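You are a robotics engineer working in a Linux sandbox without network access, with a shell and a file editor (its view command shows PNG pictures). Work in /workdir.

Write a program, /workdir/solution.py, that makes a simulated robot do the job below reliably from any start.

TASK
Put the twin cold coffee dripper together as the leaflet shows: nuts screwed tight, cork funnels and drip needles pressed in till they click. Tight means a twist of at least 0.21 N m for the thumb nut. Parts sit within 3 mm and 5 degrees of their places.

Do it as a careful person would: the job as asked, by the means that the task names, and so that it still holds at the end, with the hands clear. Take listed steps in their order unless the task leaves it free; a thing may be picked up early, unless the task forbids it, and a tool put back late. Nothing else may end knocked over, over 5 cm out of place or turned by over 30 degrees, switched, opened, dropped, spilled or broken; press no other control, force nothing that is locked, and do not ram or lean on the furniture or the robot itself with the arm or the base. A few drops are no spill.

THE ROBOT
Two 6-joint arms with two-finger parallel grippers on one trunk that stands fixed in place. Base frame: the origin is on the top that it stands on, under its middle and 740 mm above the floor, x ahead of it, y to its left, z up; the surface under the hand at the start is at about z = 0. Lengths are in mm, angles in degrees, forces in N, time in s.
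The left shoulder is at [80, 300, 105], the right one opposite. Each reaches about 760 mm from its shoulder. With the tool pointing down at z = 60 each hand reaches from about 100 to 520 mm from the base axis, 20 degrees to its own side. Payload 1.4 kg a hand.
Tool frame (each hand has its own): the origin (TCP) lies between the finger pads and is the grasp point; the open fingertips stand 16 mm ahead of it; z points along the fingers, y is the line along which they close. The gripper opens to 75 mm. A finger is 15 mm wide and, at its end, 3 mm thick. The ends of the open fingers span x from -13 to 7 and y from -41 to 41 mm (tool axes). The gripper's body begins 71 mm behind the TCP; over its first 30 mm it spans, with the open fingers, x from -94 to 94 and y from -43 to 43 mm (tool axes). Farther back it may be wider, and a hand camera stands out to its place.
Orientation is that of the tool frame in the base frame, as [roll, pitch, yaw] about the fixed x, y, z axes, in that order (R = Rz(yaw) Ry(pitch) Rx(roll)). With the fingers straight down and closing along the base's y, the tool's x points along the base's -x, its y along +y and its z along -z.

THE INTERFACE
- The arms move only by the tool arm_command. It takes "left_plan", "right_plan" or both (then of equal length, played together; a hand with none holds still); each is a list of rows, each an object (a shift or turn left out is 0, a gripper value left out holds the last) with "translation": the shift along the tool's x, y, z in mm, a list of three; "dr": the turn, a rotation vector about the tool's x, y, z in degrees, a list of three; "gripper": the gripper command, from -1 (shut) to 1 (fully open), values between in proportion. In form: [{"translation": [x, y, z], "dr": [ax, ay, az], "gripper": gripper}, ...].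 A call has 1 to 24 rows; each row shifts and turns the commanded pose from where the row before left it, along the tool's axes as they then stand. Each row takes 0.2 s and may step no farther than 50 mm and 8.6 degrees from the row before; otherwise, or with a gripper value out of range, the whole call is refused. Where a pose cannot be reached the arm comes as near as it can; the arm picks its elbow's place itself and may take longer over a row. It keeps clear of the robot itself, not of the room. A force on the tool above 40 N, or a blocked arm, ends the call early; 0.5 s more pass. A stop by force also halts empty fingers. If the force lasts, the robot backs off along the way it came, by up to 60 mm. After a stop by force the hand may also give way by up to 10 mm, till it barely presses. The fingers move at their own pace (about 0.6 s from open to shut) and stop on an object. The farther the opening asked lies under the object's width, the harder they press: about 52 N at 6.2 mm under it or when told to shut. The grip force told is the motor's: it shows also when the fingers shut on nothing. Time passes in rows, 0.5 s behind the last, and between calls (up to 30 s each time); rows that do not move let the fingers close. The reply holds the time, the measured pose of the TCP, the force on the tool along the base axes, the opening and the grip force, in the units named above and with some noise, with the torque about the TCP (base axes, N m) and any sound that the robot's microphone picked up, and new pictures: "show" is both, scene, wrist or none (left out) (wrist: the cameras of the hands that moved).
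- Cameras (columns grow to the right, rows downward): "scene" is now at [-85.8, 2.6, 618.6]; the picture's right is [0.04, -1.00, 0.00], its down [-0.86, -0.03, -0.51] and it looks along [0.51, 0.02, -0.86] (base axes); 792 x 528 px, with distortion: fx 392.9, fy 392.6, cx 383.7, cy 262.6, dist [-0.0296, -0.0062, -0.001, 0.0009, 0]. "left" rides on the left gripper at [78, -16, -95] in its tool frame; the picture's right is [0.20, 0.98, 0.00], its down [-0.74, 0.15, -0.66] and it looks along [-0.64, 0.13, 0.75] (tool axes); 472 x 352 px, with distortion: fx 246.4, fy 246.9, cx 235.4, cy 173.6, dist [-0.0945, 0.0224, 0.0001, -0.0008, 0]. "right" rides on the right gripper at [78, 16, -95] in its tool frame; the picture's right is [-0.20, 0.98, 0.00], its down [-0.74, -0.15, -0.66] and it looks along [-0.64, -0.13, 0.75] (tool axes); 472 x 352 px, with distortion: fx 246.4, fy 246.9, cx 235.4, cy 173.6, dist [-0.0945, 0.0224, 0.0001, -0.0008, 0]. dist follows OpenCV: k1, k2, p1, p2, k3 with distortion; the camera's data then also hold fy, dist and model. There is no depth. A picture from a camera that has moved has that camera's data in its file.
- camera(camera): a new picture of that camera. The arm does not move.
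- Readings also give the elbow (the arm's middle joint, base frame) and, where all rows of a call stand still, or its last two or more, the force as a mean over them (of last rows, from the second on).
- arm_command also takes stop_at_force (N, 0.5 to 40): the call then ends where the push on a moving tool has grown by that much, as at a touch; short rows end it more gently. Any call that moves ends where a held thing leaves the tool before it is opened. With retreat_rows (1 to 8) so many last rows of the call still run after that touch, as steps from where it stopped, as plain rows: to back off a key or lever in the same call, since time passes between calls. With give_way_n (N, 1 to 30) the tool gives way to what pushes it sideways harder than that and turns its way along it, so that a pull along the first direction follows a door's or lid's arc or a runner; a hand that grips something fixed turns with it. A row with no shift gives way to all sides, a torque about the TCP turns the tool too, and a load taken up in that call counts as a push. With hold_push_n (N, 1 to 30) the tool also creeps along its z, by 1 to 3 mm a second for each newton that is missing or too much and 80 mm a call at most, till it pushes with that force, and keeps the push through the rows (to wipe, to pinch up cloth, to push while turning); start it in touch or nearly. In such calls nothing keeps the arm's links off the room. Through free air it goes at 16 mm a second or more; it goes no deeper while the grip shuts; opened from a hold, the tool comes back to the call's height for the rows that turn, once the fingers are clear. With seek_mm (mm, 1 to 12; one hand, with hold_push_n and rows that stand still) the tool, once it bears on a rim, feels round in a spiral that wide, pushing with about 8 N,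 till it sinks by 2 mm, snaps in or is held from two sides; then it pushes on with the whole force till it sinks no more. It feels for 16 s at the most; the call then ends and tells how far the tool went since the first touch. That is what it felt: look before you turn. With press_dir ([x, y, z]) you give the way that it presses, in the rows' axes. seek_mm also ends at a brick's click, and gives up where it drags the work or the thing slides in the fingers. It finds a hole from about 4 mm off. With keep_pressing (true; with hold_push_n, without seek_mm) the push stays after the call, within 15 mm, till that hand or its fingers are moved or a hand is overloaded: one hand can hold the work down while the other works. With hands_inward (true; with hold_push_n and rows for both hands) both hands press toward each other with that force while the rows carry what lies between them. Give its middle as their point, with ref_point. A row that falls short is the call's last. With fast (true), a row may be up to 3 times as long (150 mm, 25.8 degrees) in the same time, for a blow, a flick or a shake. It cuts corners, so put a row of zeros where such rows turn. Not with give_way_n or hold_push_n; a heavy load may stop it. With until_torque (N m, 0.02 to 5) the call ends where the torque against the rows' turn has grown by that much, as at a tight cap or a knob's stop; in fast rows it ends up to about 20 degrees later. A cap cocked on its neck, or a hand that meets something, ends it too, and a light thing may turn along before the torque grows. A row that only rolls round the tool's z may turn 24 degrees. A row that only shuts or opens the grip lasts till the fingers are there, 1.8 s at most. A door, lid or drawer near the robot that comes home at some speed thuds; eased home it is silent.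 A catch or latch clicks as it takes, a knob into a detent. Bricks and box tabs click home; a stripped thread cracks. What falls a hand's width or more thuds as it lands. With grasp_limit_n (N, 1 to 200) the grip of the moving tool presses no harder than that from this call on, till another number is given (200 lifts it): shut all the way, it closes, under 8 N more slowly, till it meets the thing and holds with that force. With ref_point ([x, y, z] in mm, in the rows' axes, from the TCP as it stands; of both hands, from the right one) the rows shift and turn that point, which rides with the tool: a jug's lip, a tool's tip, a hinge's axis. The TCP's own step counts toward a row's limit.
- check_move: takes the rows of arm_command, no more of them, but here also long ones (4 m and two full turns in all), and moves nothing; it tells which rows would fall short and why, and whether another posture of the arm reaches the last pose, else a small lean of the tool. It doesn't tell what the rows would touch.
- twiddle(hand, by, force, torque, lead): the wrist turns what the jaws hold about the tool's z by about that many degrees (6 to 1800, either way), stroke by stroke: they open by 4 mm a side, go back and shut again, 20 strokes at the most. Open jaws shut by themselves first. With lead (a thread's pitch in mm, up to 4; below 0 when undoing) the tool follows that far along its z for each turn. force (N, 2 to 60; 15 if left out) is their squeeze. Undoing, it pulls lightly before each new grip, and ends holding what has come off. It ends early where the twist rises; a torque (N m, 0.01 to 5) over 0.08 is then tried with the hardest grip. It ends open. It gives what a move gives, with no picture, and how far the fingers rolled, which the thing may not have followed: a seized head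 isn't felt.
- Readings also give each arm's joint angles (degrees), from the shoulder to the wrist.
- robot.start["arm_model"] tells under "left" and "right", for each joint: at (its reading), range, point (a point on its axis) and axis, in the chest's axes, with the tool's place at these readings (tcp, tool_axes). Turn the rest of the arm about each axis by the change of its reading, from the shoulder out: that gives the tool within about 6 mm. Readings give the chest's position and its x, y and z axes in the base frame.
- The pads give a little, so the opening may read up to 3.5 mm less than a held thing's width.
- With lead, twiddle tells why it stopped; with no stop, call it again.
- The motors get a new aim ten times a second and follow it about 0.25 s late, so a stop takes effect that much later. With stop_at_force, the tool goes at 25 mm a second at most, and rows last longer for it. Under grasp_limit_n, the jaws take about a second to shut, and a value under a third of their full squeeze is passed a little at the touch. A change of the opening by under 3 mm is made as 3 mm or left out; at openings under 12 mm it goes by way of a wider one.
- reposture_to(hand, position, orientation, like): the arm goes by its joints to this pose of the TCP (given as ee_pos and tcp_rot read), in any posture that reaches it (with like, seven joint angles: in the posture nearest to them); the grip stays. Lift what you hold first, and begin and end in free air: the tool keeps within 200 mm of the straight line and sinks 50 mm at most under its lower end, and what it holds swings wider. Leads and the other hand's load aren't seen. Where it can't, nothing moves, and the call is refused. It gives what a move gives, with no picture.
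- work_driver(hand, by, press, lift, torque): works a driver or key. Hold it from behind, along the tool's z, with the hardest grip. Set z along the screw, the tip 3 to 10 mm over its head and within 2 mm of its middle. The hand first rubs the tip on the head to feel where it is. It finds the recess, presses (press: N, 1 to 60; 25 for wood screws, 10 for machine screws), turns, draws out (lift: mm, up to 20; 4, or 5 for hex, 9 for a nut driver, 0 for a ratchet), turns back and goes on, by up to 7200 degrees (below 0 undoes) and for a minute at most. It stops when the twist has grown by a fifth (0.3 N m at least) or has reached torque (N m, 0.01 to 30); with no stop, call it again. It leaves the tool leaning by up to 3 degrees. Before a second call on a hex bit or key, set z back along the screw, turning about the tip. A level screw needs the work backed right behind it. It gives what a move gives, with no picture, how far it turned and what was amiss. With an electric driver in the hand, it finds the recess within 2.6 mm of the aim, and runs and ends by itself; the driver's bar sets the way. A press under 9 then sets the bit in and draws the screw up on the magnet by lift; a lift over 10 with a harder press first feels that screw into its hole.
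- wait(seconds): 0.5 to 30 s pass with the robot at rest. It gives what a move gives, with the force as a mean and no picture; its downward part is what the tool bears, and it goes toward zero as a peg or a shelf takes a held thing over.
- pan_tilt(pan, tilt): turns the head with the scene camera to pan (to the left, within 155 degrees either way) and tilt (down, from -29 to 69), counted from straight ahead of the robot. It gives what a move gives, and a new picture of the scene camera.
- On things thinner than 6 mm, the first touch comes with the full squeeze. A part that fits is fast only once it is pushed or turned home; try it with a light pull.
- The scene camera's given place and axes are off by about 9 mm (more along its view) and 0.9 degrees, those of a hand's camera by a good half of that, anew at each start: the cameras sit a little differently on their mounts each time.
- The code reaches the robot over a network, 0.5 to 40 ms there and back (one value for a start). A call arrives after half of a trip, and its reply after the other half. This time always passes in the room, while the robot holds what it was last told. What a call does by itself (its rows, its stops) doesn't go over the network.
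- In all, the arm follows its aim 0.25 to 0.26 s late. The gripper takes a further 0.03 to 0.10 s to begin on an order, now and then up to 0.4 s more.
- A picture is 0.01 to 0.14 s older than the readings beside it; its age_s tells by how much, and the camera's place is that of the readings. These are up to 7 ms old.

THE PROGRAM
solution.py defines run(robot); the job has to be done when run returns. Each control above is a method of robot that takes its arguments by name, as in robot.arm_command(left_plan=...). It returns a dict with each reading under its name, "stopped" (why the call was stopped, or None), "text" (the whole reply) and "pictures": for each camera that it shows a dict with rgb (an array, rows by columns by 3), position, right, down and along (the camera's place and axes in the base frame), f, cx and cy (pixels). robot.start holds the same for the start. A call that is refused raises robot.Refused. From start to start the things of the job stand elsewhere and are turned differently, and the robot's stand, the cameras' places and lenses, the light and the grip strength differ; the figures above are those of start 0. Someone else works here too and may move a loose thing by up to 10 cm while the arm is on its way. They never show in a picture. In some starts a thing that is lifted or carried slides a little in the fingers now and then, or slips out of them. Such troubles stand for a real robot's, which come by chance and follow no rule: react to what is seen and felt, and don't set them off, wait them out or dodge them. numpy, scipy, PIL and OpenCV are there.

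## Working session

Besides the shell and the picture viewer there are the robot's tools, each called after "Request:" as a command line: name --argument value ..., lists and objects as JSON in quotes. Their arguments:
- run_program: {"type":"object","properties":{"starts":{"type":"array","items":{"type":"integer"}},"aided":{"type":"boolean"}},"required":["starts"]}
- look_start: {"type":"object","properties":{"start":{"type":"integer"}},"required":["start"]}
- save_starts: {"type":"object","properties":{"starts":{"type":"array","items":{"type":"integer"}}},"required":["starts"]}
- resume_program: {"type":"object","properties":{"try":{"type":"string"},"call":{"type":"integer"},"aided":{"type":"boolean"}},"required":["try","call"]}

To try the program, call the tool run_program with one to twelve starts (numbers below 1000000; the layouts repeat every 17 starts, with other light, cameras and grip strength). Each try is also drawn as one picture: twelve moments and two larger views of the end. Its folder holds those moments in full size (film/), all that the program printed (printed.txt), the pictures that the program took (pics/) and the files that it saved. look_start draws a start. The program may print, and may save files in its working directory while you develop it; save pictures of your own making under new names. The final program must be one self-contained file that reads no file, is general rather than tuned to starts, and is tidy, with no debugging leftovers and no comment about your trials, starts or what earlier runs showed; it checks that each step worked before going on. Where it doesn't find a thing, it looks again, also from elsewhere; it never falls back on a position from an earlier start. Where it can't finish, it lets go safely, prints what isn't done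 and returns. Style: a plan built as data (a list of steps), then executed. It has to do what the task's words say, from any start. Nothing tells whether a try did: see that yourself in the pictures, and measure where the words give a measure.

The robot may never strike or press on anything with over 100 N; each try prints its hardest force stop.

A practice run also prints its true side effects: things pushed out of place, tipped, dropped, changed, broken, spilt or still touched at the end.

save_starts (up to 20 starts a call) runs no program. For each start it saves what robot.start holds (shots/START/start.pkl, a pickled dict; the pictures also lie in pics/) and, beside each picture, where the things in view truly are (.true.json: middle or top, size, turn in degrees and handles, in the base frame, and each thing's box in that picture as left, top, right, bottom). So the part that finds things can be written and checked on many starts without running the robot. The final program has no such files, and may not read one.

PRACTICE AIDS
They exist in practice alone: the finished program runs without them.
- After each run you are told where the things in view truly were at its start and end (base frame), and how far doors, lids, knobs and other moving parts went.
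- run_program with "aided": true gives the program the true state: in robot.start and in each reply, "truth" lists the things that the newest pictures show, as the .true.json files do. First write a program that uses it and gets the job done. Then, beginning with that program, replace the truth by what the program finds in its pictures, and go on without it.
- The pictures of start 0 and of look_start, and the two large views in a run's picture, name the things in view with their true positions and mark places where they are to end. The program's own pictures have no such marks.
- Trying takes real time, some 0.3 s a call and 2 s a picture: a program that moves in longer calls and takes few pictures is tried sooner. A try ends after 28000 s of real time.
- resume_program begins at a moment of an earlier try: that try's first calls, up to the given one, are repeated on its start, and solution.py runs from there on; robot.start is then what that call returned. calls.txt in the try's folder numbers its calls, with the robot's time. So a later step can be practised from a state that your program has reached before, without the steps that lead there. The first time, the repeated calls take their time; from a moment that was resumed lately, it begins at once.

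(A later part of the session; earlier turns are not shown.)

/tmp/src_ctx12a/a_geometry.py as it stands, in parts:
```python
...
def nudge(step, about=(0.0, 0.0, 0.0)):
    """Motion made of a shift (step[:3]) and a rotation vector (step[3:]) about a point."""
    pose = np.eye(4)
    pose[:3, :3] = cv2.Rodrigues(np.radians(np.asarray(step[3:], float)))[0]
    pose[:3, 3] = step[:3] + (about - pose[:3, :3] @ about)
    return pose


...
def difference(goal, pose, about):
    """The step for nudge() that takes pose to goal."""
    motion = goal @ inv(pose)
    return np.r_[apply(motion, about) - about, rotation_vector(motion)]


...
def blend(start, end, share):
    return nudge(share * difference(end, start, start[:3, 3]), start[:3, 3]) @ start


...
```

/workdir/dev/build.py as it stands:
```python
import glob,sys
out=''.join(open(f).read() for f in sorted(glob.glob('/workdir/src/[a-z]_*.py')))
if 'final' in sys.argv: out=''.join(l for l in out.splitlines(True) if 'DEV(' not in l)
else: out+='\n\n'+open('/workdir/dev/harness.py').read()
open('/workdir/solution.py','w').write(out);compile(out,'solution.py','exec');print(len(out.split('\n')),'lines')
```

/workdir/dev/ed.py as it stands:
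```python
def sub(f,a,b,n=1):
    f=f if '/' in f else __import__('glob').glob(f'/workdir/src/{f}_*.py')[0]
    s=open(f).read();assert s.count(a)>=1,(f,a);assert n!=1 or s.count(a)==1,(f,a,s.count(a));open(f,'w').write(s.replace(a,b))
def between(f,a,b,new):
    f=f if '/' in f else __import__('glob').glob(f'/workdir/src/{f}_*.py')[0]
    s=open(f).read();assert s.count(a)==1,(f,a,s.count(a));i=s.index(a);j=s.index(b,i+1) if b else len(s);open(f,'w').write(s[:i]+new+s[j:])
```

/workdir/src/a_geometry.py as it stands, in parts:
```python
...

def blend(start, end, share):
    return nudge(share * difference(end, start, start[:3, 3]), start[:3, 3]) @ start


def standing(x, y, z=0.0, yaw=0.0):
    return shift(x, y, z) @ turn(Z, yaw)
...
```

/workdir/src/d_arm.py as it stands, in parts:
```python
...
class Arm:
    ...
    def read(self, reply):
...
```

```bash
cd /workdir && cat src/e_*.py src/f_*.py
```

```text
# ---------------------------------------------------------------------------
# Finding things in a picture by their colour and their edges
# ---------------------------------------------------------------------------
def ring(radius, *heights):
    return np.array([(radius * np.cos(a), radius * np.sin(a), z) for z in heights for a in np.arange(0, 2 * np.pi, 0.9)])


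def strips(x, y, z):
    return np.array([(a, b, z) for a in (-x, x) for b in np.linspace(-y, y, 4)], float)


@dataclass(frozen=True)
class Look:
    """Points on a thing, and the colour that they show in the terms of View.colours()."""
    probes: np.ndarray
    colour: tuple
    spread: tuple
    brass: bool = False


BRASS_GLINT = (0.45, 0.08, 0.45), (0.25, 0.12, 0.25)
LOOKS = {
    "base": Look(strips(42, 132, 24), (-0.41, -0.01, -0.01), (0.15, 0.03, 0.03)),
    "shelf": Look(strips(24, 122, 10), (-0.38, 0.24, 0.17), (0.25, 0.07, 0.08)),
    "leg rack": Look(strips(28, 25, 18), (-0.20, 0.27, 0.44), (0.30, 0.06, 0.12)),
    "needle rack": Look(strips(9, 38, 24), (-0.17, 0.27, 0.43), (0.30, 0.06, 0.12)),
    "leg": Look(ring(4, 35, 95), (-1.05, 0.32, 0.30), (0.45, 0.09, 0.10)),
    "needle": Look(ring(2, 78), (-0.90, 1.17, 0.14), (0.50, 0.35, 0.20)),
    "tank": Look(ring(18, 25, 75), (-0.75, -0.33, -0.29), (0.35, 0.12, 0.12)),
    "cork": Look(ring(19, 15), (0.07, 0.235, 0.435), (0.25, 0.05, 0.07)),
    "filter": Look(ring(16, 3), (-0.30, 0.23, 0.82), (0.35, 0.07, 0.25), brass=True),
    "nut": Look(ring(8, 15), (-0.20, 0.22, 0.87), (0.55, 0.08, 0.22), brass=True),
    "lid": Look(ring(19, 15), (-0.88, 0.02, 0.0), (0.35, 0.05, 0.05)),
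    "cup": Look(ring(17, 30, 55), (-0.30, 0.008, 0.01), (0.70, 0.025, 0.035)),
    "flask": Look(ring(16, 12, 50), (-0.17, -0.038, 0.03), (0.25, 0.02, 0.025)),
}


def likeness(colours, kind):
    look = LOOKS[kind]
    shades = [(look.colour, look.spread)] + [BRASS_GLINT] * look.brass
    return np.exp(-0.5 * np.min([(((colours - np.float32(mean)) / np.float32(spread)) ** 2).sum(-1) for mean, spread in shades], 0))


def candidates(view, tint, kind, stance, places, tiles):
    """The best place in each tile of the picture for a thing in one stance, as (score, pose)."""
    probes = apply(stance, LOOKS[kind].probes)
    keep = np.flatnonzero(sum(sample(tint, view.project(places + probe)) for probe in probes[::3]) > 0.25 * len(probes[::3]))
    colour = sample(tint, view.project(places[keep, None] + probes)).mean(1)
    keep, colour = keep[colour > 0.3], colour[colour > 0.3]
    found = []
    for tile in np.unique(tiles[keep]):
        here = tiles[keep] == tile
        spots = places[keep[here]]
        middle = spots.mean(0)
        thing = Thing(kind, shift(*middle) @ stance)
        spacing = max(thing.shape.extent / 14, 4 * norm(middle - view.eye) / view.focal[0])
        points, directions = thing.edges(view.eye, spacing)
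        scores = view.alignment(points + (spots - middle)[:, None], view.normals(points, directions)).mean(1) * np.sqrt(colour[here])
        found.append((scores.max(), shift(*spots[scores.argmax()]) @ stance))
    return found


def credit_for(view, tint, thing, others):
    """From 0 to 1, how well a picture bears a thing out; None if too little of it shows."""
    probes = apply(thing.pose, LOOKS[thing.kind].probes)
    shown = view.unhidden(probes, others)
    if shown.mean() < 0.4 or len(view.visible_edges(thing, others)[0]) < 12:
        return None
    colour = sample(tint, view.project(probes[shown])).mean()
    return view.bears_out(thing, others) * max(colour, 0.12) ** 0.25  # in the hand's shadow the colour tells little


def opaque(things, but=None):
    return [thing for thing in things if thing is not but and not thing.shape.clear]


def refit(view, tint, thing, others, spread=4.0):
    """Move a thing onto its edges, keeping its level, and tell its credit."""
    others, level = opaque(others, thing), thing.foot[2]
    if credit_for(view, tint, thing, others) is None:
        return None
    align([view], [thing], others, shift(*thing.middle), [spread, spread, min(spread * thing.shape.extent / 60, 5), 0, 0, 3 * thing.directed],
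          (4, 3, 2, 1.5), search=spread > 4)
    credit, sight = credit_for(view, tint, thing, others), thing.middle - view.eye
    thing.pose = shift(*(level - thing.foot[2]) * np.r_[sight[:2] / min(sight[2], -0.5 * norm(sight)), 1]) @ thing.pose
    return credit


def find(view, colours, kind, stances, wanted, others, most=6):
    """Things of a kind that the picture shows with their middles where wanted() holds, best first, as (credit, thing)."""
    view, tint = view.suited_to(kind), likeness(colours, kind)
    pixels = view.pixel_grid(2)
    pixels = pixels[sample(cv2.dilate(tint, np.ones((15, 15))), pixels) > 0.2]
    found, levels = [], {}
    for stance in stances if len(pixels) else ():
        middle = apply(stance, LOOKS[kind].probes.mean(0)).round()
        if middle[2] not in levels:
            middles = view.on_level(pixels, middle[2])
            keep = on_table(middles)
            keep[keep] = wanted(middles[keep]) & view.shows(middles[keep])
            levels[middle[2]] = middles[keep], (pixels[keep] // 48) @ [1, 100]
        middles, tiles = levels[middle[2]]
        found += candidates(view, tint, kind, stance, middles - middle, tiles)
    things = []
    for score, pose in sorted(found, key=lambda item: -item[0]):
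        if len(things) < most and all(norm(pose[:3, 3] - thing.foot) > 15 for thing in things):
            things.append(Thing(kind, pose))
    return sorted([(refit(view, tint, thing, others) or 0.0, thing) for thing in things], key=lambda item: -item[0])


def pinpoint(views, thing, others):
    """The pose of a thing in terms of the arm that took some pictures of it, whose idea of the table's level may be off."""
    seen = thing.close_up()
    align([view.suited_to(thing.kind) for view in views], [seen], [other for other in others if other is not thing],
          shift(*thing.middle), [3, 3, 1.2, 0, 0, 2 * thing.directed], (4, 3, 2, 1.5), search=thing.shape.clear)
    DEV("pinpoint", seen.foot - thing.foot)
    return seen.pose


# ---------------------------------------------------------------------------
# Things that have fallen, or have slid between the fingers
# ---------------------------------------------------------------------------
FALLEN_TILTS = {"flask": (90,), "leg": (90,), "nut": (90,), "cup": (74, 90), "filter": (107,), "tank": (90,), "needle": (91.5,)}


def resting(kind, tilt, yaw, level=0.0):
    """The pose of a thing that rests on a level, with its middle over the origin."""
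    thing = Thing(kind, turn(Z, yaw) @ turn(X, tilt))
    return shift(*-thing.middle[:2], level - apply(thing.pose, thing.shape.surface)[:, 2].min() * (tilt > 0)) @ thing.pose


def all_stances(kind, level):
    """The ways in which a thing may have come to rest."""
    shape = SHAPES[kind]
    step = 5 if shape.extent > 100 else 10
    return ([resting(kind, 0, yaw, level) for yaw in range(0, 1 if shape.round else 180, step)]
            + [resting(kind, tilt, yaw, level) for tilt in FALLEN_TILTS.get(kind, ()) for yaw in range(0, 360, step)])


def closed_end(view, thing):
    """Above zero where a glass vessel is more tinted at its foot, as it is by its bottom, than at its mouth."""
    discs = [apply(thing.pose, np.vstack([ring(radius, z) for radius in (5, 10, 15, 19)])) for z in (1, thing.shape.height - 1)]
    if not all(view.shows(disc).mean() > 0.5 for disc in discs):
        return 0.0
    colours, tint = view.colours([])[..., 1:], np.array(LOOKS[thing.kind].colour[1:])
    foot, mouth = (np.median(sample(colours, view.project(disc[view.shows(disc)])) @ tint) / (tint @ tint) for disc in discs)
    return foot - mouth


def fit_freely(views, thing, others):
    """A copy of a thing in the pose that fits some pictures best: tilted as it is thought to be, unless it clearly is not."""
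    views, frame, trials = [view.suited_to(thing.kind) for view in views], shift(*thing.middle), []
    for yaw in (0,) if thing.upright else (0, 180):  # a lying thing may be the other way round
        for spread, trust in ([4, 4, 1.5, 0, 0, 4 * thing.directed], 1.08), ([4, 4, 4, 4, 4, 4], 1), ([7, 7, 8, 12, 12, 6], 1):
            trial = thing.close_up(frame @ turn(Z, yaw) @ inv(frame) @ thing.pose)
            align(views, [trial], others, frame, np.minimum(spread, 700 / thing.shape.extent), (4, 3, 2, 1.5), search=True)
            support = sum(view.support(trial, others) for view in views)
            tint = sum(closed_end(view, trial) for view in views if thing.shape.clear and not thing.upright)
            trials.append((trust * (support + 60) + 40 * tint, trial))
            DEV("free", yaw, trial.middle, tilt_of(trial.pose), support, tint)
    return Thing(thing.kind, max(trials, key=lambda trial: trial[0])[1].pose)


def overall_credit(views, thing, others):
    credits = [credit_for(view.suited_to(thing.kind), likeness(view.colours(others), thing.kind), thing, opaque(others)) for view in views]
    return np.mean([credit for credit in credits if credit is not None] or [0.0])


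def find_slide(view, thing, pads, others):
    """A copy of a held thing where it would be had it slid down or swung between the pads, and what speaks for that."""
    view, axis, across = view.suited_to(thing.kind), thing.pose[:3, 2], pads[:3, 1]
    frame = shift(*pads[:3, 3])
    frame[:3, :3] = Rotation.from_matrix(np.c_[np.cross(across, axis), across, axis]).as_matrix()
    reach = min(34, thing.shape.height + 6 - (pads[:3, 3] - thing.foot) @ axis)
    steps = np.array([(aside, 0, -down, 0, swing, 0) for aside in (-2, 0, 2) for down in np.arange(-4, max(reach, 4)) for swing in range(-14, 15, 2)])
    rates = view.rate(*thing.edges(view.eye, np.clip(thing.shape.extent / 50, 1.2, 3)), frame, steps, 1.0)

    def slight(step):
        return (np.abs(step[..., 2]) < 2.8) & (np.abs(step[..., 4]) < 3.5)

    def fitted(choice):
        start = steps[np.where(choice, rates, -np.inf).argmax()]
        choice &= norm((steps - start) / [5, 1, 3, 1, 5, 1], axis=1) > 1
        trial = Thing(thing.kind, frame @ nudge(start) @ inv(frame) @ thing.pose)
        step = start + align([view], [trial], others, frame, [0.6, 0.5, 0.6, 0.5, 1, 0.5], (2, 1.5))
        return view.support(trial, others), step, trial

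    steady, others_left = fitted(slight(steps)), ~slight(steps)
    support, step, slid = max((fitted(others_left) for _ in range(3)), key=lambda fit: fit[0])
    DEV("inhand", steady[1], steady[0], step, support)
    return slid, 0.0 if slight(step) else support - steady[0]


# ---------------------------------------------------------------------------
# What stands where
# ---------------------------------------------------------------------------
# Things that lie ready in a fixed arrangement: the height at which each stands, and what it holds.
FIXTURES = {
    "base": (0, []),
    "shelf": (12, []),
    "leg rack": (0, [("leg", shift(0, side * 50, 4)) for side in (1, -1)]),
    "needle rack": (0, [("needle", shift(0, side * 28, 8)) for side in (1, -1)]),
}
LOOSE_KINDS = ("tank", "cork", "filter", "lid", "flask", "cup", "nut")  # these stand on the bare table
FLAT_KINDS = (*FIXTURES, "shelf rest")
SURE = {"cup": 0.46, "flask": 0.28, "leg": 0.46, "tank": 0.42}  # credit from which a find counts, where it is less than usual
VIEW_WOBBLE = [0.6, 0.6, 0.6, 0.12, 0.12, 0.12]  # how far one view may be from what its carrier tells


def sure(kind):
    return SURE.get(kind, 0.58)


def vacant(places, things, gap):
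    """Which places on the table are at least so far from the things."""
    free = np.ones(len(places), bool)
    for thing in things:
        free &= thing.distance(places * [1, 1, 0] + UP * (thing.foot[2] + 0.6 * thing.shape.height)) > gap
    return free


def fit_together(views, things, carriers, reaches, move_things=True):
    """Fit the errors of the cameras' carriers, and the places of the things, to all the views at once."""
    poses = [thing.pose for thing in things]
    freedoms = [[15, 15] + [2] * (not thing.shape.round) for thing in things] if move_things else []
    spreads = [carrier.ERROR_SPREAD for carrier in carriers] + [VIEW_WOBBLE] * len(views) + freedoms
    ends = np.cumsum([len(spread) for spread in spreads])
    last = [None] * len(spreads)

    def assign(values):
        parts = np.split(values, ends[:-1])
        changed = [not np.array_equal(part, old) for part, old in zip(parts, last)]
        last[:] = parts
        for carrier, errors in zip(carriers, parts):
            carrier.errors = errors
        for k, view in enumerate(views, len(carriers)):
            if changed[k] or any(changed[:len(carriers)]):
                view.pose = view.carrier.camera(view.reading) @ nudge(parts[k])
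        for k, (thing, pose, _) in enumerate(zip(things, poses, freedoms), len(carriers) + len(views)):
            if changed[k]:
                thing.pose = pose @ standing(*parts[k][:2], 0, *parts[k][2:])

    start = np.zeros(ends[-1])
    start[:ends[len(carriers) - 1]] = np.concatenate([carrier.errors for carrier in carriers])
    pairs = [(view, thing) for view in views for thing in things if len(view.visible_edges(thing, things)[0]) > 10]
    if pairs:
        adjust(pairs, things, assign, np.concatenate(spreads), reaches, start)


def overall_agreement(view, things, others):
    """The share of all the things' edges that a view bears out."""
    shares, counts = np.transpose([view.agreement(thing, others) for thing in things])
    return shares @ counts / max(counts.sum(), 150)


def locate_camera(view, things, target, spread):
    """Correct the pose of a view by the things that it shows, which lie around a target."""
    poses = [thing.pose for thing in things]
    frame = shift(*target - view.eye) @ view.pose
    step = align([view], things, things, frame, spread, (5, 4, 3, 2), search=True)
    for thing, pose in zip(things, poses):
        thing.pose = pose
    view.pose = inv(frame @ nudge(step) @ inv(frame)) @ view.pose


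def calibrate(arm, views):
    """Set an arm's errors so that they explain where its camera was found to be."""
    def misfit(errors):
        arm.errors = errors
        offs = [difference(view.pose, arm.camera(view.reading), view.eye + 300 * view.pose[:3, 2]) for view in views]
        return np.r_[(np.array(offs) / [2, 2, 2, 0.5, 0.5, 0.5]).ravel(), errors / arm.ERROR_SPREAD]

    arm.errors = least_squares(misfit, arm.errors, max_nfev=8).x


def bare_table(view, things):
    """Which pixels show nothing but the table, and which tell nothing because something known is in front."""
    light, red, blue = cv2.split(cv2.GaussianBlur(view.colours(things), (0, 0), 1.5))
    odd = (np.abs(red) > 0.04) | (np.abs(blue) > 0.05) | (blue - red > 0.04) | (light < -0.7) | (light > 0.4)
    odd |= norm(cv2.GaussianBlur(view.grain, (0, 0), 1.0), axis=2) > 0.5
    known = copy(view)
    known.masked = view.masked.copy()
    for thing in things + ROBOT_BODY[1:]:
        known.mask_hull(apply(thing.pose, thing.shape.surface), 7)
    covered = known.masked > 0
    wide = cv2.morphologyEx(np.uint8(~odd | covered), cv2.MORPH_OPEN, cv2.getStructuringElement(cv2.MORPH_ELLIPSE, (15, 15)))
    return (cv2.dilate(wide * ~covered, np.ones((5, 5))) > 0) & ~covered, covered


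class Clutter:
    """Whatever else stands on the table: columns on the places that are not bare, as high as they could be."""

    CELL, CORNER, COUNT = 10.0, np.array([0.0, -900.0, 0.0]), (86, 181, 46)
    TALLEST = 190.0  # in the working area; behind it the leaflets rise higher, leaning back
    BACK, SLOPE = 510.0, 2.2

    def __init__(self, views, things, furniture):
        self.furniture = furniture  # things of a known shape that count as clutter
        points = self.CORNER + self.CELL * np.moveaxis(np.indices(self.COUNT), 0, -1)
        clear, seen = np.zeros((2, *self.COUNT), bool)
        for view in views:
            bare, covered = bare_table(view, things)
            pixels, shown = view.spots(points)
            clear |= shown & (sample(np.float32(bare), pixels) > 0.5)
            seen |= shown & (sample(np.float32(covered), pixels) < 0.5)
        x, height = points[:, :1, :1, 0], points[..., 2]
        taken = ndimage.binary_opening(seen[..., 0] & ~clear[..., 0] & (x[..., 0] > 50), np.ones((3, 3)))
        taken |= ndimage.binary_closing(taken, np.ones((1, 14))) & ~clear[..., 0] & (x[..., 0] > self.BACK)
        possible = taken[..., None] & ~clear & (height <= np.where(x > self.BACK, self.SLOPE * (x - self.BACK), self.TALLEST))
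        solid = np.cumsum(possible[..., ::-1], -1)[..., ::-1] > 0
        for thing in furniture:
            solid |= thing.distance(points) < 0
        self.field = self.CELL * (ndimage.distance_transform_edt(~solid) - ndimage.distance_transform_edt(solid))

    def near(self, points, reach):
        return points[..., 0] > 0

    def distance(self, points):
        index = np.moveaxis((points - self.CORNER) / self.CELL, -1, 0)
        return ndimage.map_coordinates(self.field, index, order=1, mode="nearest") - self.CELL / 2


class World:
    """The things on the table, as far as they have been seen."""

    def __init__(self):
        self.things = []
        self.hints = []  # (credit, thing, eye) for places that deserve a closer look
        self.lost_at = None  # where the last thing went missing
        self.searched = True  # since then
        self.overviews = []  # scene views from before anything was touched
        self.first_seen = []  # the things as they stood when they were found
        self.clutter = None
        self.fitted = {}  # by kind and place

    def of_kind(self, kind):
        return [thing for thing in self.things if thing.kind == kind]

    @property
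    def base(self):
        return self.of_kind("base")[0]

    def seat(self, kind, place):
        return self.base.pose @ shift(0, place, SEATS[kind].height)

    def missing(self, kinds=LOOSE_KINDS):
        return [kind for kind in kinds if len(self.of_kind(kind)) < len(SEATS[kind].places)]

    def level_at(self, place):
        """The height of the top of whatever is under a place."""
        heights = np.arange(0, place[2], 3.0)
        column = np.c_[np.tile(place[:2], (len(heights), 1)), heights]
        return heights[np.min([thing.distance(column) for thing in self.things], 0) < 4].max(initial=0.0)

    def on_base(self, thing):
        return self.base.distance(thing.middle * [1, 1, 0] + 10 * UP) < 10

    def astray(self, thing):
        """Whether a part that is not fitted lies in the way, or does not stand straight."""
        return tilt_of(thing.pose) > 0.5 or self.on_base(thing)

    def near_base(self, places, reach=500):
        return np.abs(apply(inv(self.base.pose), places)[..., 1]) < reach

    def add(self, thing):
        self.things.append(thing)
        self.first_seen.append(thing if thing.kind in FIXTURES else copy(thing))

    def lose(self, thing):
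        DEV("lost", thing.kind, thing.foot)
        self.things.remove(thing)
        self.lost_at, self.searched, self.hints = thing.middle, False, []

    def map_clutter(self):
        self.first_seen = [copy(thing) for thing in self.first_seen]
        self.clutter = Clutter(self.overviews, self.first_seen, self.find_stand())

    def find_stand(self):
        """The wire stand of the kit to the left, which is too airy to show as clutter; in a list that is empty if it is not there."""
        frame = Thing("frame", self.base.pose @ shift(y=420), Shape([Block(53, 53, 0, 135)]))
        align(self.overviews, [frame], self.first_seen, frame.pose, [25, 25, 0, 0, 0, 2], search=True)
        DEV("stand", inv(self.base.pose)[:2] @ frame.pose[:, 3], [view.bears_out(frame, self.first_seen) for view in self.overviews])
        return [Thing("pump stand", frame.pose)] * any(view.bears_out(frame, self.first_seen) > 0.25 for view in self.overviews)

    def find_fixtures(self, view):
        """Add the fixtures that a scene view shows; tells whether all are known now."""
        colours = view.colours(self.things)
        for kind, (z, contents) in FIXTURES.items():
            if self.of_kind(kind):
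                continue
            if kind == "base":
                yaws, wanted = np.arange(-45, 46, 3.0), on_table
            else:
                yaws = yaw_of(self.base.pose) + np.arange(-24, 25, 3.0)
                wanted = lambda places: self.near_base(places) & vacant(places, self.things, 15)
            finds = find(view, colours, kind, [standing(0, 0, z, yaw) for yaw in yaws], wanted, self.things, most=3)
            DEV("fixture", kind, [(score, thing.foot) for score, thing in finds])
            if not finds or finds[0][0] < 0.5:
                return False
            fixture = finds[0][1]
            for thing in [fixture] + [Thing(name, fixture.pose @ place) for name, place in contents]:
                self.add(thing)
            fit_together([view], self.things, [view.carrier], (3, 2, 1.5))
        return True

    def find_missing(self, view):
        """Add the loose things that a view shows and that are not known yet; a faint one has to be seen from two sides."""
        colours = view.colours(self.things) if self.missing() else None
        for kind in self.missing():
            wanted = lambda places: self.near_base(places) & vacant(places, self.things + ROBOT_BODY, 12)
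            for credit, thing in find(view, colours, kind, [np.eye(4)], wanted, self.things):
                if credit < 0.6 * sure(kind) or not vacant(thing.foot[None], self.things, 12)[0]:
                    continue
                hinted = any(other.kind == kind and norm(other.foot - thing.foot) < 12 and norm(eye - view.eye) > 80 for _, other, eye in self.hints)
                if (hinted or credit > sure(kind)) and kind in self.missing():
                    DEV("found", kind, thing.foot, credit)
                    self.add(thing)
                else:
                    self.hints.append((credit / sure(kind), thing, view.eye))

    def find_fallen(self, view, kind):
        """What in a view could be a missing part, wherever and however it has come to rest; the likeliest first."""
        colours = view.colours(self.things)

        def free(middles):
            room = np.min([thing.distance(middles) for thing in self.things + ROBOT_BODY], 0)
            return (room > 3) & view.unhidden(middles, opaque(self.things))

        finds = find(view, colours, kind, all_stances(kind, 0), free, self.things)
        for flat in self.things:
            top = flat.foot[2] + flat.shape.height
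            if flat.kind in FLAT_KINDS and flat.distance(np.r_[self.lost_at[:2], top]) < 70:
                over = lambda middles: free(middles) & (flat.distance(middles * [1, 1, 0] + top * UP) < 3)
                finds += find(view, colours, kind, all_stances(kind, top), over, self.things, most=3)
        homes = [self.of_kind(rack)[0].pose @ place for rack in FIXTURES for held, place in FIXTURES[rack][1] if held == kind]
        for pose in homes + [self.seat(kind, place) for place in SEATS[kind].places]:
            if all(norm(pose[:3, 3] - other.foot) > 20 for other in self.of_kind(kind)):
                thing = Thing(kind, pose)
                finds.append((refit(view.suited_to(kind), likeness(colours, kind), thing, self.things) or 0.0, thing))
        finds.sort(key=lambda item: -item[0])
        DEV("fallen", kind, [(round(credit, 2), thing.middle, round(tilt_of(thing.pose))) for credit, thing in finds[:4]])
        return [thing for credit, thing in finds if credit > 0.6 * sure(kind)]

    def review(self, view, things):
        """Bring the places of things up to date with a view, and lose those that are gone; tells whether all were as known."""
        colours, as_known = view.colours(self.things), True
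        for thing in things:
            trial = copy(thing)
            others = [other for other in self.things if other is not thing]
            if view.unhidden(apply(thing.pose, LOOKS[thing.kind].probes), others).mean() < 0.7:
                continue
            credit = refit(view.suited_to(thing.kind), likeness(colours, thing.kind), trial, others, spread=5)
            DEV("review", thing.kind, thing.foot, trial.foot - thing.foot, credit)
            if credit is not None and credit > 0.6 * sure(thing.kind):
                as_known &= norm(trial.foot - thing.foot) < 8
                thing.pose = trial.pose
            elif credit is not None and credit < 0.4 * sure(thing.kind):
                as_known = False
                self.lose(thing)
        return as_known

    def next_look(self, kinds, views, tried):
        """Where to look for missing things: at the best hint, or where the views show least of the table."""
        for _, thing, _ in sorted(self.hints, key=lambda hint: -hint[0]):
            if thing.kind in kinds and vacant(thing.foot[None], self.things, 12)[0] and all(norm(place - thing.foot) > 40 for place in tried):
                return thing.foot
        places = np.array([(x, y, 10) for x in range(30, 700, 20) for y in range(-780, 781, 20)], float)
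        places = places[self.near_base(places, 420) & vacant(places, self.things + ROBOT_BODY, 20)]
        looks = sum(view.unhidden(places, self.things) * min(1, 450 / norm(view.eye - places, axis=1).min()) for view in views)
        looks = looks + sum(norm(places - place, axis=1) < 70 for place in tried)
        need = np.exp(-3.0 * looks) * np.where(self.clutter.distance(places) > -25, 1, 0.02)
        if self.lost_at is not None:
            need *= 1 + 40 * np.exp(-(norm((places - self.lost_at)[:, :2], axis=1) / 120) ** 4)
        return places[(np.exp(-norm(places[:, None] - places, axis=2) / 60) @ need).argmax()]
```

```bash
cd /workdir && cat > /tmp/e1.py <<'EOF'
exec(open('/workdir/dev/ed.py').read())
sub('a','''def blend(start, end, share):
    return nudge(share * difference(end, start, start[:3, 3]), start[:3, 3]) @ start


''','')
EOF
python3 /tmp/e1.py; echo "{}" > dev/conf.txt; python3 dev/build.py; df -h /workdir | tail -1; du -sh runs
```

```text
2524 lines
/dev/vda        252G  5.2G   76G   7% /
3.2G	runs
```

Request:
run_program --starts '[27,28,29,30,31,32,33,34,35,36]' --aided true

```text
start 27: the program ran to its end; ended at 1329 s after 644 calls; force stops 0; side effects: none; picture: runs/052_start27/film.png
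truly, at the start (base frame, mm): dripper shelf middle [245.0, 20.0, 17.0], turned -90.0 degrees; dripper leg middle [490.0, 70.0, 76.0], turned -90.0 degrees; coffee flask middle [260.0, 315.0, 36.0], turned -119.0 degrees; grounds cup middle [348.0, 271.0, 34.0], turned -67.0 degrees; mesh filter middle [131.0, 164.0, 30.0], turned -144.0 degrees; water tank middle [609.0, 327.0, 48.0], turned -33.0 degrees; tank lid middle [491.0, 266.0, 8.0], turned 89.0 degrees; dripper leg middle [490.0, -30.0, 76.0], turned -90.0 degrees; coffee flask middle [292.0, -273.0, 36.0], turned 155.0 degrees; grounds cup middle [382.0, -276.0, 34.0], turned 5.0 degrees; mesh filter middle [165.0, -211.0, 30.0], turned -17.0 degrees; water tank middle [498.0, -263.0, 48.0], turned 155.0 degrees; tank lid middle [639.0, -257.0, 8.0], turned -95.0 degrees; cork funnel middle [151.0, -7.0, 8.0], turned 86.0 degrees; thumb nut middle [186.0, 318.0, 8.0], turned -141.0 degrees; drip needle middle [230.0, -167.0, 52.0], turned 90.0 degrees
truly, at the end (base frame, mm): dripper shelf middle [370.0, 19.0, 131.0], turned -90.0 degrees; dripper leg middle [370.0, 135.0, 80.0], turned -90.0 degrees; coffee flask middle [371.0, 70.0, 55.0], turned 170.0 degrees; grounds cup middle [370.0, -30.0, 152.0], turned -112.0 degrees; water tank middle [370.0, -29.0, 226.0], turned -94.0 degrees; tank lid middle [368.0, 68.0, 275.0], turned 48.0 degrees; dripper leg middle [370.0, -95.0, 80.0], turned -91.0 degrees; coffee flask middle [371.0, -30.0, 55.0], turned -175.0 degrees; grounds cup middle [370.0, 69.0, 152.0], turned 56.0 degrees; water tank middle [369.0, 68.0, 226.0], turned -166.0 degrees; tank lid middle [371.0, -29.0, 275.0], turned -86.0 degrees; cork funnel middle [371.0, 70.0, 92.0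], turned 56.0 degrees; thumb nut middle [370.0, -95.0, 144.0], turned 98.0 degrees; drip needle middle [369.0, 68.0, 256.0], turned 122.0 degrees; cork funnel middle [371.0, -30.0, 92.0], turned -150.0 degrees; thumb nut middle [370.0, 135.0, 144.0], turned -141.0 degrees

start 28: the program ran to its end; ended at 1402 s after 715 calls; force stops 0; side effects: none; picture: runs/052_start28/film.png
truly, at the start (base frame, mm): dripper shelf middle [245.0, -30.0, 17.0], turned -90.0 degrees; dripper leg middle [490.0, 20.0, 76.0], turned -90.0 degrees; coffee flask middle [279.0, 182.0, 36.0], turned 114.0 degrees; grounds cup middle [477.0, 263.0, 34.0], turned -100.0 degrees; mesh filter middle [117.0, 0.0, 30.0], turned -94.0 degrees; water tank middle [248.0, 361.0, 48.0], turned -39.0 degrees; tank lid middle [479.0, 155.0, 8.0], turned 102.0 degrees; dripper leg middle [490.0, -80.0, 76.0], turned -90.0 degrees; coffee flask middle [463.0, -242.0, 36.0], turned -105.0 degrees; grounds cup middle [49.0, -126.0, 34.0], turned -123.0 degrees; mesh filter middle [157.0, -202.0, 30.0], turned 9.0 degrees; water tank middle [519.0, -340.0, 48.0], turned -102.0 degrees; tank lid middle [390.0, -329.0, 8.0], turned -72.0 degrees; cork funnel middle [117.0, 117.0, 8.0], turned -144.0 degrees; thumb nut middle [412.0, 285.0, 8.0], turned -70.0 degrees; drip needle middle [230.0, -217.0, 52.0], turned 90.0 degrees
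truly, at the end (base frame, mm): dripper shelf middle [370.0, -30.0, 131.0], turned -90.0 degrees; dripper leg middle [370.0, -145.0, 80.0], turned -90.0 degrees; coffee flask middle [371.0, -79.0, 55.0], turned 84.0 degrees; grounds cup middle [371.0, -80.0, 152.0], turned 171.0 degrees; water tank middle [371.0, 18.0, 226.0], turned -138.0 degrees; tank lid middle [371.0, 19.0, 275.0], turned 82.0 degrees; dripper leg middle [370.0, 85.0, 80.0], turned -91.0 degrees; coffee flask middle [370.0, 19.0, 55.0], turned -104.0 degrees; grounds cup middle [370.0, 19.0, 152.0], turned -162.0 degrees; water tank middle [371.0, -79.0, 226.0], turned -51.0 degrees; tank lid middle [371.0, -79.0, 275.0], turned -33.0 degrees; cork funnel middle [370.0, 19.0, 92.0], turned 177.0 degrees; thumb nut middle [370.0, -145.0, 144.0], turned -115.0 degrees; drip needle middle [371.0, 18.0, 256.0], turned 120.0 degrees; cork funnel middle [371.0, -79.0, 92.0], turned 75.0 degrees; thumb nut middle [370.0, 85.0, 144.0], turned -179.0 degrees

start 29: the program ran to its end; ended at 1188 s after 573 calls; force stops 0; side effects: none; picture: runs/052_start29/film.png
truly, at the start (base frame, mm): dripper shelf middle [245.0, 70.0, 17.0], turned -90.0 degrees; dripper leg middle [490.0, 120.0, 76.0], turned -90.0 degrees; coffee flask middle [532.0, 351.0, 36.0], turned -130.0 degrees; grounds cup middle [207.0, 459.0, 34.0], turned -34.0 degrees; mesh filter middle [406.0, 339.0, 30.0], turned -125.0 degrees; water tank middle [568.0, 444.0, 48.0], turned -60.0 degrees; tank lid middle [481.0, 196.0, 8.0], turned -70.0 degrees; dripper leg middle [490.0, 20.0, 76.0], turned -90.0 degrees; coffee flask middle [400.0, -132.0, 36.0], turned 75.0 degrees; grounds cup middle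 [508.0, -236.0, 34.0], turned -15.0 degrees; mesh filter middle [106.0, -88.0, 30.0], turned -176.0 degrees; water tank middle [414.0, -224.0, 48.0], turned 160.0 degrees; tank lid middle [159.0, -193.0, 8.0], turned 148.0 degrees; cork funnel middle [161.0, 258.0, 8.0], turned -64.0 degrees; thumb nut middle [158.0, 170.0, 8.0], turned 134.0 degrees; drip needle middle [230.0, -117.0, 52.0], turned 90.0 degrees
truly, at the end (base frame, mm): dripper shelf middle [370.0, 69.0, 131.0], turned -90.0 degrees; dripper leg middle [370.0, 185.0, 80.0], turned -90.0 degrees; coffee flask middle [371.0, 119.0, 55.0], turned -180.0 degrees; grounds cup middle [371.0, 119.0, 152.0], turned -124.0 degrees; water tank middle [371.0, 119.0, 226.0], turned -160.0 degrees; tank lid middle [371.0, 19.0, 275.0], turned -21.0 degrees; dripper leg middle [370.0, -45.0, 80.0], turned -91.0 degrees; coffee flask middle [371.0, 21.0, 55.0], turned 115.0 degrees; grounds cup middle [371.0, 19.0, 152.0], turned 54.0 degrees; water tank middle [371.0, 19.0, 226.0], turned -150.0 degrees; tank lid middle [371.0, 119.0, 275.0], turned -102.0 degrees; cork funnel middle [371.0, 21.0, 92.0], turned -16.0 degrees; thumb nut middle [370.0, -45.0, 144.0], turned 67.0 degrees; drip needle middle [371.0, 119.0, 256.0], turned 150.0 degrees; cork funnel middle [371.0, 119.0, 92.0], turned 64.0 degrees; thumb nut middle [370.0, 185.0, 144.0], turned -163.0 degrees

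start 30: the program ran to its end; ended at 409 s after 134 calls; force stops 0; side effects: none; picture: runs/052_start30/film.png
truly, at the start (base frame, mm): dripper shelf middle [245.0, 270.0, 17.0], turned -90.0 degrees; dripper leg middle [490.0, 320.0, 76.0], turned -90.0 degrees; coffee flask middle [191.0, 646.0, 36.0], turned -82.0 degrees; grounds cup middle [421.0, 526.0, 34.0], turned -170.0 degrees; mesh filter middle [296.0, 523.0, 30.0], turned -8.0 degrees; water tank middle [513.0, 605.0, 48.0], turned -169.0 degrees; tank lid middle [480.0, 399.0, 8.0], turned 105.0 degrees; dripper leg middle [490.0, 220.0, 76.0], turned -90.0 degrees; coffee flask middle [100.0, 83.0, 36.0], turned -38.0 degrees; grounds cup middle [136.0, 177.0, 34.0], turned 80.0 degrees; mesh filter middle [385.0, 53.0, 30.0], turned -177.0 degrees; water tank middle [607.0, -58.0, 48.0], turned 0.0 degrees; tank lid middle [505.0, -26.0, 8.0], turned -97.0 degrees; cork funnel middle [78.0, 484.0, 8.0], turned 118.0 degrees; thumb nut middle [156.0, 384.0, 8.0], turned 158.0 degrees; drip needle middle [230.0, 83.0, 52.0], turned 90.0 degrees
truly, at the end (base frame, mm): dripper shelf middle [245.0, 270.0, 17.0], turned -90.0 degrees; dripper leg middle [490.0, 320.0, 76.0], turned -90.0 degrees; coffee flask middle [371.0, 320.0, 55.0], turned -153.0 degrees; grounds cup middle [421.0, 526.0, 34.0], turned -170.0 degrees; mesh filter middle [296.0, 523.0, 30.0], turned -8.0 degrees; water tank middle [513.0, 605.0, 48.0], turned -169.0 degrees; tank lid middle [480.0, 399.0, 8.0], turned 105.0 degrees; dripper leg middle [490.0, 220.0, 76.0], turned -90.0 degrees; coffee flask middle [370.0, 91.0, 27.0], turned 78.0 degrees; grounds cup middle [136.0, 177.0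, 34.0], turned 80.0 degrees; mesh filter middle [380.0, 45.0, 30.0], turned 180.0 degrees; water tank middle [607.0, -58.0, 48.0], turned 0.0 degrees; tank lid middle [505.0, -26.0, 8.0], turned -97.0 degrees; cork funnel middle [78.0, 484.0, 8.0], turned 118.0 degrees; thumb nut middle [156.0, 384.0, 8.0], turned 158.0 degrees; drip needle middle [230.0, 83.0, 52.0], turned 90.0 degrees
Stopped, because no flask is to be found. Not done: fit the right flask, fit the left cork, press the left cork, fit the right cork, press the right cork, fit the left leg, fit the right leg, fit the shelf, fit the left nut, tighten the left nut, fit the right nut, tighten the right nut, fit the left cup, fit the right cup, fit the left filter, fit the right filter, fit the left tank, fit the right tank, fit the left needle, press the left needle, fit the right needle, press the right needle, fit the left lid, fit the right lid.

start 31: the program ran to its end; ended at 1076 s after 524 calls; force stops 0; side effects: none; picture: runs/052_start31/film.png
truly, at the start (base frame, mm): dripper shelf middle [245.0, 270.0, 17.0], turned -90.0 degrees; dripper leg middle [490.0, 320.0, 76.0], turned -90.0 degrees; coffee flask middle [321.0, 595.0, 36.0], turned 24.0 degrees; grounds cup middle [472.0, 596.0, 34.0], turned 162.0 degrees; mesh filter middle [253.0, 502.0, 30.0], turned 87.0 degrees; water tank middle [588.0, 541.0, 48.0], turned 108.0 degrees; tank lid middle [409.0, 469.0, 8.0], turned 70.0 degrees; dripper leg middle [490.0, 220.0, 76.0], turned -90.0 degrees; coffee flask middle [364.0, 56.0, 36.0], turned 1.0 degrees; grounds cup middle [343.0, -46.0, 34.0], turned -60.0 degrees; mesh filter middle [489.0, 141.0, 30.0], turned -91.0 degrees; water tank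 middle [451.0, 63.0, 48.0], turned -82.0 degrees; tank lid middle [149.0, -10.0, 8.0], turned 108.0 degrees; cork funnel middle [75.0, 496.0, 8.0], turned -133.0 degrees; thumb nut middle [308.0, 456.0, 8.0], turned 174.0 degrees; drip needle middle [230.0, 83.0, 52.0], turned 90.0 degrees
truly, at the end (base frame, mm): dripper shelf middle [370.0, 270.0, 131.0], turned -89.0 degrees; dripper leg middle [370.0, 386.0, 80.0], turned -90.0 degrees; coffee flask middle [369.0, 221.0, 55.0], turned -36.0 degrees; grounds cup middle [371.0, 220.0, 152.0], turned 53.0 degrees; water tank middle [371.0, 220.0, 226.0], turned 119.0 degrees; tank lid middle [372.0, 220.0, 275.0], turned 100.0 degrees; dripper leg middle [370.0, 155.0, 80.0], turned -90.0 degrees; coffee flask middle [371.0, 321.0, 55.0], turned 21.0 degrees; grounds cup middle [370.0, 319.0, 152.0], turned 21.0 degrees; water tank middle [371.0, 319.0, 226.0], turned -62.0 degrees; tank lid middle [371.0, 319.0, 275.0], turned 169.0 degrees; cork funnel middle [371.0, 321.0, 92.0], turned 127.0 degrees; thumb nut middle [370.0, 386.0, 144.0], turned 150.0 degrees; drip needle middle [371.0, 319.0, 256.0], turned 130.0 degrees; cork funnel middle [369.0, 221.0, 92.0], turned -85.0 degrees; thumb nut middle [370.0, 155.0, 144.0], turned -25.0 degrees

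start 32: the program ran to its end; ended at 1123 s after 559 calls; force stops 0; side effects: none; picture: runs/052_start32/film.png
truly, at the start (base frame, mm): dripper shelf middle [245.0, 170.0, 17.0], turned -90.0 degrees; dripper leg middle [490.0, 220.0, 76.0], turned -90.0 degrees; coffee flask middle [185.0, 427.0, 36.0], turned -37.0 degrees; grounds cup middle [514.0, 551.0, 34.0], turned -114.0 degrees; mesh filter middle [266.0, 544.0, 30.0], turned 178.0 degrees; water tank middle [304.0, 373.0, 48.0], turned 159.0 degrees; tank lid middle [548.0, 437.0, 8.0], turned 160.0 degrees; dripper leg middle [490.0, 120.0, 76.0], turned -90.0 degrees; coffee flask middle [54.0, 100.0, 36.0], turned 1.0 degrees; grounds cup middle [368.0, -137.0, 34.0], turned 44.0 degrees; mesh filter middle [479.0, -15.0, 30.0], turned -82.0 degrees; water tank middle [553.0, -165.0, 48.0], turned 84.0 degrees; tank lid middle [352.0, -40.0, 8.0], turned -127.0 degrees; cork funnel middle [452.0, 442.0, 8.0], turned 168.0 degrees; thumb nut middle [166.0, 264.0, 8.0], turned 162.0 degrees; drip needle middle [230.0, -17.0, 52.0], turned 90.0 degrees
truly, at the end (base frame, mm): dripper shelf middle [371.0, 170.0, 131.0], turned -90.0 degrees; dripper leg middle [370.0, 285.0, 80.0], turned -90.0 degrees; coffee flask middle [371.0, 220.0, 55.0], turned -118.0 degrees; grounds cup middle [371.0, 119.0, 152.0], turned 126.0 degrees; water tank middle [372.0, 220.0, 226.0], turned 137.0 degrees; tank lid middle [372.0, 119.0, 275.0], turned 148.0 degrees; dripper leg middle [370.0, 55.0, 80.0], turned -90.0 degrees; coffee flask middle [369.0, 120.0, 55.0], turned 90.0 degrees; grounds cup middle [372.0, 220.0, 152.0], turned 108.0 degrees; water tank middle [371.0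, 119.0, 226.0], turned 118.0 degrees; tank lid middle [372.0, 220.0, 275.0], turned -108.0 degrees; cork funnel middle [371.0, 220.0, 92.0], turned 137.0 degrees; thumb nut middle [370.0, 55.0, 144.0], turned 119.0 degrees; drip needle middle [372.0, 220.0, 256.0], turned 150.0 degrees; cork funnel middle [369.0, 120.0, 92.0], turned -49.0 degrees; thumb nut middle [370.0, 285.0, 144.0], turned 21.0 degrees

start 33: the program ran to its end; ended at 1077 s after 521 calls; force stops 0; side effects: none; picture: runs/052_start33/film.png
truly, at the start (base frame, mm): dripper shelf middle [245.0, 270.0, 17.0], turned -90.0 degrees; dripper leg middle [490.0, 320.0, 76.0], turned -90.0 degrees; coffee flask middle [279.0, 643.0, 36.0], turned 8.0 degrees; grounds cup middle [119.0, 487.0, 34.0], turned 65.0 degrees; mesh filter middle [396.0, 480.0, 30.0], turned 103.0 degrees; water tank middle [481.0, 470.0, 48.0], turned -125.0 degrees; tank lid middle [500.0, 586.0, 8.0], turned 31.0 degrees; dripper leg middle [490.0, 220.0, 76.0], turned -90.0 degrees; coffee flask middle [134.0, -31.0, 36.0], turned 81.0 degrees; grounds cup middle [372.0, 64.0, 34.0], turned 167.0 degrees; mesh filter middle [236.0, -35.0, 30.0], turned 154.0 degrees; water tank middle [579.0, -7.0, 48.0], turned 132.0 degrees; tank lid middle [476.0, 147.0, 8.0], turned 161.0 degrees; cork funnel middle [309.0, 551.0, 8.0], turned -173.0 degrees; thumb nut middle [411.0, 550.0, 8.0], turned -92.0 degrees; drip needle middle [230.0, 83.0, 52.0], turned 90.0 degrees
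truly, at the end (base frame, mm): dripper shelf middle [370.0, 270.0, 131.0], turned -89.0 degrees; dripper leg middle [370.0, 385.0, 80.0], turned -90.0 degrees; coffee flask middle [370.0, 221.0, 55.0], turned -12.0 degrees; grounds cup middle [371.0, 320.0, 152.0], turned -36.0 degrees; water tank middle [371.0, 320.0, 226.0], turned -124.0 degrees; tank lid middle [371.0, 320.0, 275.0], turned -58.0 degrees; dripper leg middle [370.0, 155.0, 80.0], turned -90.0 degrees; coffee flask middle [371.0, 320.0, 55.0], turned 161.0 degrees; grounds cup middle [372.0, 220.0, 152.0], turned 118.0 degrees; water tank middle [372.0, 220.0, 226.0], turned 123.0 degrees; tank lid middle [373.0, 220.0, 275.0], turned 168.0 degrees; cork funnel middle [370.0, 221.0, 92.0], turned -164.0 degrees; thumb nut middle [370.0, 385.0, 144.0], turned -96.0 degrees; drip needle middle [371.0, 320.0, 256.0], turned 132.0 degrees; cork funnel middle [371.0, 320.0, 92.0], turned 75.0 degrees; thumb nut middle [370.0, 155.0, 144.0], turned 38.0 degrees

start 34: the program ran to its end; ended at 1180 s after 573 calls; force stops 0; side effects: none; picture: runs/052_start34/film.png
truly, at the start (base frame, mm): dripper shelf middle [245.0, -30.0, 17.0], turned -90.0 degrees; dripper leg middle [490.0, 20.0, 76.0], turned -90.0 degrees; coffee flask middle [113.0, -52.0, 36.0], turned -65.0 degrees; grounds cup middle [398.0, 277.0, 34.0], turned -13.0 degrees; mesh filter middle [231.0, 335.0, 30.0], turned 12.0 degrees; water tank middle [506.0, 275.0, 48.0], turned -175.0 degrees; tank lid middle [464.0, 172.0, 8.0], turned 104.0 degrees; dripper leg middle [490.0, -80.0, 76.0], turned -90.0 degrees; coffee flask middle [235.0, -333.0, 36.0], turned -85.0 degrees; grounds cup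 middle [339.0, -254.0, 34.0], turned -24.0 degrees; mesh filter middle [132.0, -232.0, 30.0], turned -8.0 degrees; water tank middle [653.0, -326.0, 48.0], turned -99.0 degrees; tank lid middle [477.0, -155.0, 8.0], turned -170.0 degrees; cork funnel middle [106.0, 101.0, 8.0], turned 166.0 degrees; thumb nut middle [200.0, 244.0, 8.0], turned -12.0 degrees; drip needle middle [230.0, -217.0, 52.0], turned 90.0 degrees
truly, at the end (base frame, mm): dripper shelf middle [371.0, -30.0, 131.0], turned -90.0 degrees; dripper leg middle [370.0, -145.0, 80.0], turned -90.0 degrees; coffee flask middle [370.0, 20.0, 55.0], turned -95.0 degrees; grounds cup middle [372.0, -80.0, 152.0], turned -132.0 degrees; water tank middle [371.0, 19.0, 226.0], turned 126.0 degrees; tank lid middle [371.0, 19.0, 275.0], turned 94.0 degrees; dripper leg middle [370.0, 85.0, 80.0], turned -91.0 degrees; coffee flask middle [371.0, -80.0, 55.0], turned -15.0 degrees; grounds cup middle [371.0, 19.0, 152.0], turned -23.0 degrees; water tank middle [372.0, -79.0, 226.0], turned -69.0 degrees; tank lid middle [372.0, -79.0, 275.0], turned 131.0 degrees; cork funnel middle [370.0, 20.0, 92.0], turned 126.0 degrees; thumb nut middle [370.0, 85.0, 144.0], turned -56.0 degrees; drip needle middle [372.0, -79.0, 256.0], turned 110.0 degrees; cork funnel middle [371.0, -80.0, 92.0], turned 108.0 degrees; thumb nut middle [370.0, -146.0, 144.0], turned -157.0 degrees

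start 35: the program ran to its end; ended at 1245 s after 573 calls; force stops 0; side effects: none; picture: runs/052_start35/film.png
truly, at the start (base frame, mm): dripper shelf middle [245.0, 70.0, 17.0], turned -90.0 degrees; dripper leg middle [490.0, 120.0, 76.0], turned -90.0 degrees; coffee flask middle [147.0, 184.0, 36.0], turned -118.0 degrees; grounds cup middle [475.0, 242.0, 34.0], turned -118.0 degrees; mesh filter middle [391.0, 309.0, 30.0], turned 91.0 degrees; water tank middle [492.0, 355.0, 48.0], turned 171.0 degrees; dripper leg middle [490.0, 20.0, 76.0], turned -90.0 degrees; coffee flask middle [131.0, -148.0, 36.0], turned -85.0 degrees; grounds cup middle [316.0, -143.0, 34.0], turned -120.0 degrees; mesh filter middle [425.0, -168.0, 30.0], turned -16.0 degrees; water tank middle [473.0, -77.0, 48.0], turned -8.0 degrees; tank lid middle [291.0, -237.0, 8.0], turned -163.0 degrees; cork funnel middle [284.0, 276.0, 8.0], turned 101.0 degrees; thumb nut middle [199.0, 304.0, 8.0], turned 66.0 degrees; drip needle middle [230.0, -117.0, 52.0], turned 90.0 degrees; cork funnel middle [619.0, -220.0, 8.0], turned -66.0 degrees
truly, at the end (base frame, mm): dripper shelf middle [371.0, 70.0, 131.0], turned -90.0 degrees; dripper leg middle [370.0, 185.0, 80.0], turned -90.0 degrees; coffee flask middle [370.0, 20.0, 55.0], turned 152.0 degrees; grounds cup middle [371.0, 19.0, 152.0], turned 129.0 degrees; water tank middle [372.0, 121.0, 226.0], turned 61.0 degrees; tank lid middle [371.0, 18.0, 275.0], turned 72.0 degrees; dripper leg middle [370.0, -45.0, 80.0], turned -90.0 degrees; coffee flask middle [370.0, 119.0, 55.0], turned -25.0 degrees; grounds cup middle [371.0, 121.0, 152.0], turned -90.0 degrees; water tank middle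 [371.0, 19.0, 226.0], turned -27.0 degrees; tank lid middle [372.0, 121.0, 275.0], turned -153.0 degrees; cork funnel middle [370.0, 119.0, 92.0], turned 71.0 degrees; thumb nut middle [370.0, 185.0, 144.0], turned -15.0 degrees; drip needle middle [372.0, 121.0, 256.0], turned 130.0 degrees; cork funnel middle [370.0, 20.0, 92.0], turned -14.0 degrees; thumb nut middle [370.0, -45.0, 144.0], turned -33.0 degrees

start 36: the program ran to its end; ended at 639 s after 336 calls; force stops 0; side effects: none; picture: runs/052_start36/film.png
truly, at the start (base frame, mm): dripper shelf middle [245.0, 70.0, 17.0], turned -90.0 degrees; dripper leg middle [490.0, 120.0, 76.0], turned -90.0 degrees; coffee flask middle [132.0, 145.0, 36.0], turned 112.0 degrees; grounds cup middle [560.0, 452.0, 34.0], turned -27.0 degrees; mesh filter middle [481.0, 207.0, 30.0], turned 110.0 degrees; water tank middle [289.0, 406.0, 48.0], turned -1.0 degrees; tank lid middle [273.0, 300.0, 8.0], turned -64.0 degrees; dripper leg middle [490.0, 20.0, 76.0], turned -90.0 degrees; coffee flask middle [673.0, -226.0, 36.0], turned 113.0 degrees; grounds cup middle [480.0, -226.0, 34.0], turned 100.0 degrees; mesh filter middle [576.0, -207.0, 30.0], turned 156.0 degrees; water tank middle [334.0, -258.0, 48.0], turned -173.0 degrees; tank lid middle [372.0, -126.0, 8.0], turned 105.0 degrees; cork funnel middle [166.0, 247.0, 8.0], turned -10.0 degrees; thumb nut middle [455.0, 301.0, 8.0], turned -140.0 degrees; drip needle middle [230.0, -117.0, 52.0], turned 90.0 degrees
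truly, at the end (base frame, mm): dripper shelf middle [245.0, 70.0, 17.0], turned -90.0 degrees; dripper leg middle [490.0, 120.0, 76.0], turned -90.0 degrees; coffee flask middle [369.0, 119.0, 55.0], turned 82.0 degrees; grounds cup middle [560.0, 452.0, 34.0], turned -27.0 degrees; mesh filter middle [481.0, 207.0, 30.0], turned 110.0 degrees; water tank middle [289.0, 406.0, 48.0], turned -1.0 degrees; tank lid middle [273.0, 300.0, 8.0], turned -64.0 degrees; dripper leg middle [490.0, 20.0, 76.0], turned -90.0 degrees; coffee flask middle [369.0, 19.0, 55.0], turned 155.0 degrees; grounds cup middle [480.0, -226.0, 34.0], turned 100.0 degrees; mesh filter middle [576.0, -207.0, 30.0], turned 156.0 degrees; water tank middle [334.0, -258.0, 48.0], turned -173.0 degrees; tank lid middle [372.0, -126.0, 8.0], turned 105.0 degrees; cork funnel middle [369.0, 19.0, 93.0], turned -27.0 degrees; thumb nut middle [455.0, 301.0, 8.0], turned -140.0 degrees; drip needle middle [230.0, -117.0, 52.0], turned 90.0 degrees
Stopped, because the cork did not click. Not done: press the right cork, fit the left leg, fit the right leg, fit the shelf, fit the left nut, tighten the left nut, fit the right nut, tighten the right nut, fit the left cup, fit the right cup, fit the left filter, fit the right filter, fit the left tank, fit the right tank, fit the left needle, press the left needle, fit the right needle, press the right needle, fit the left lid, fit the right lid.
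```

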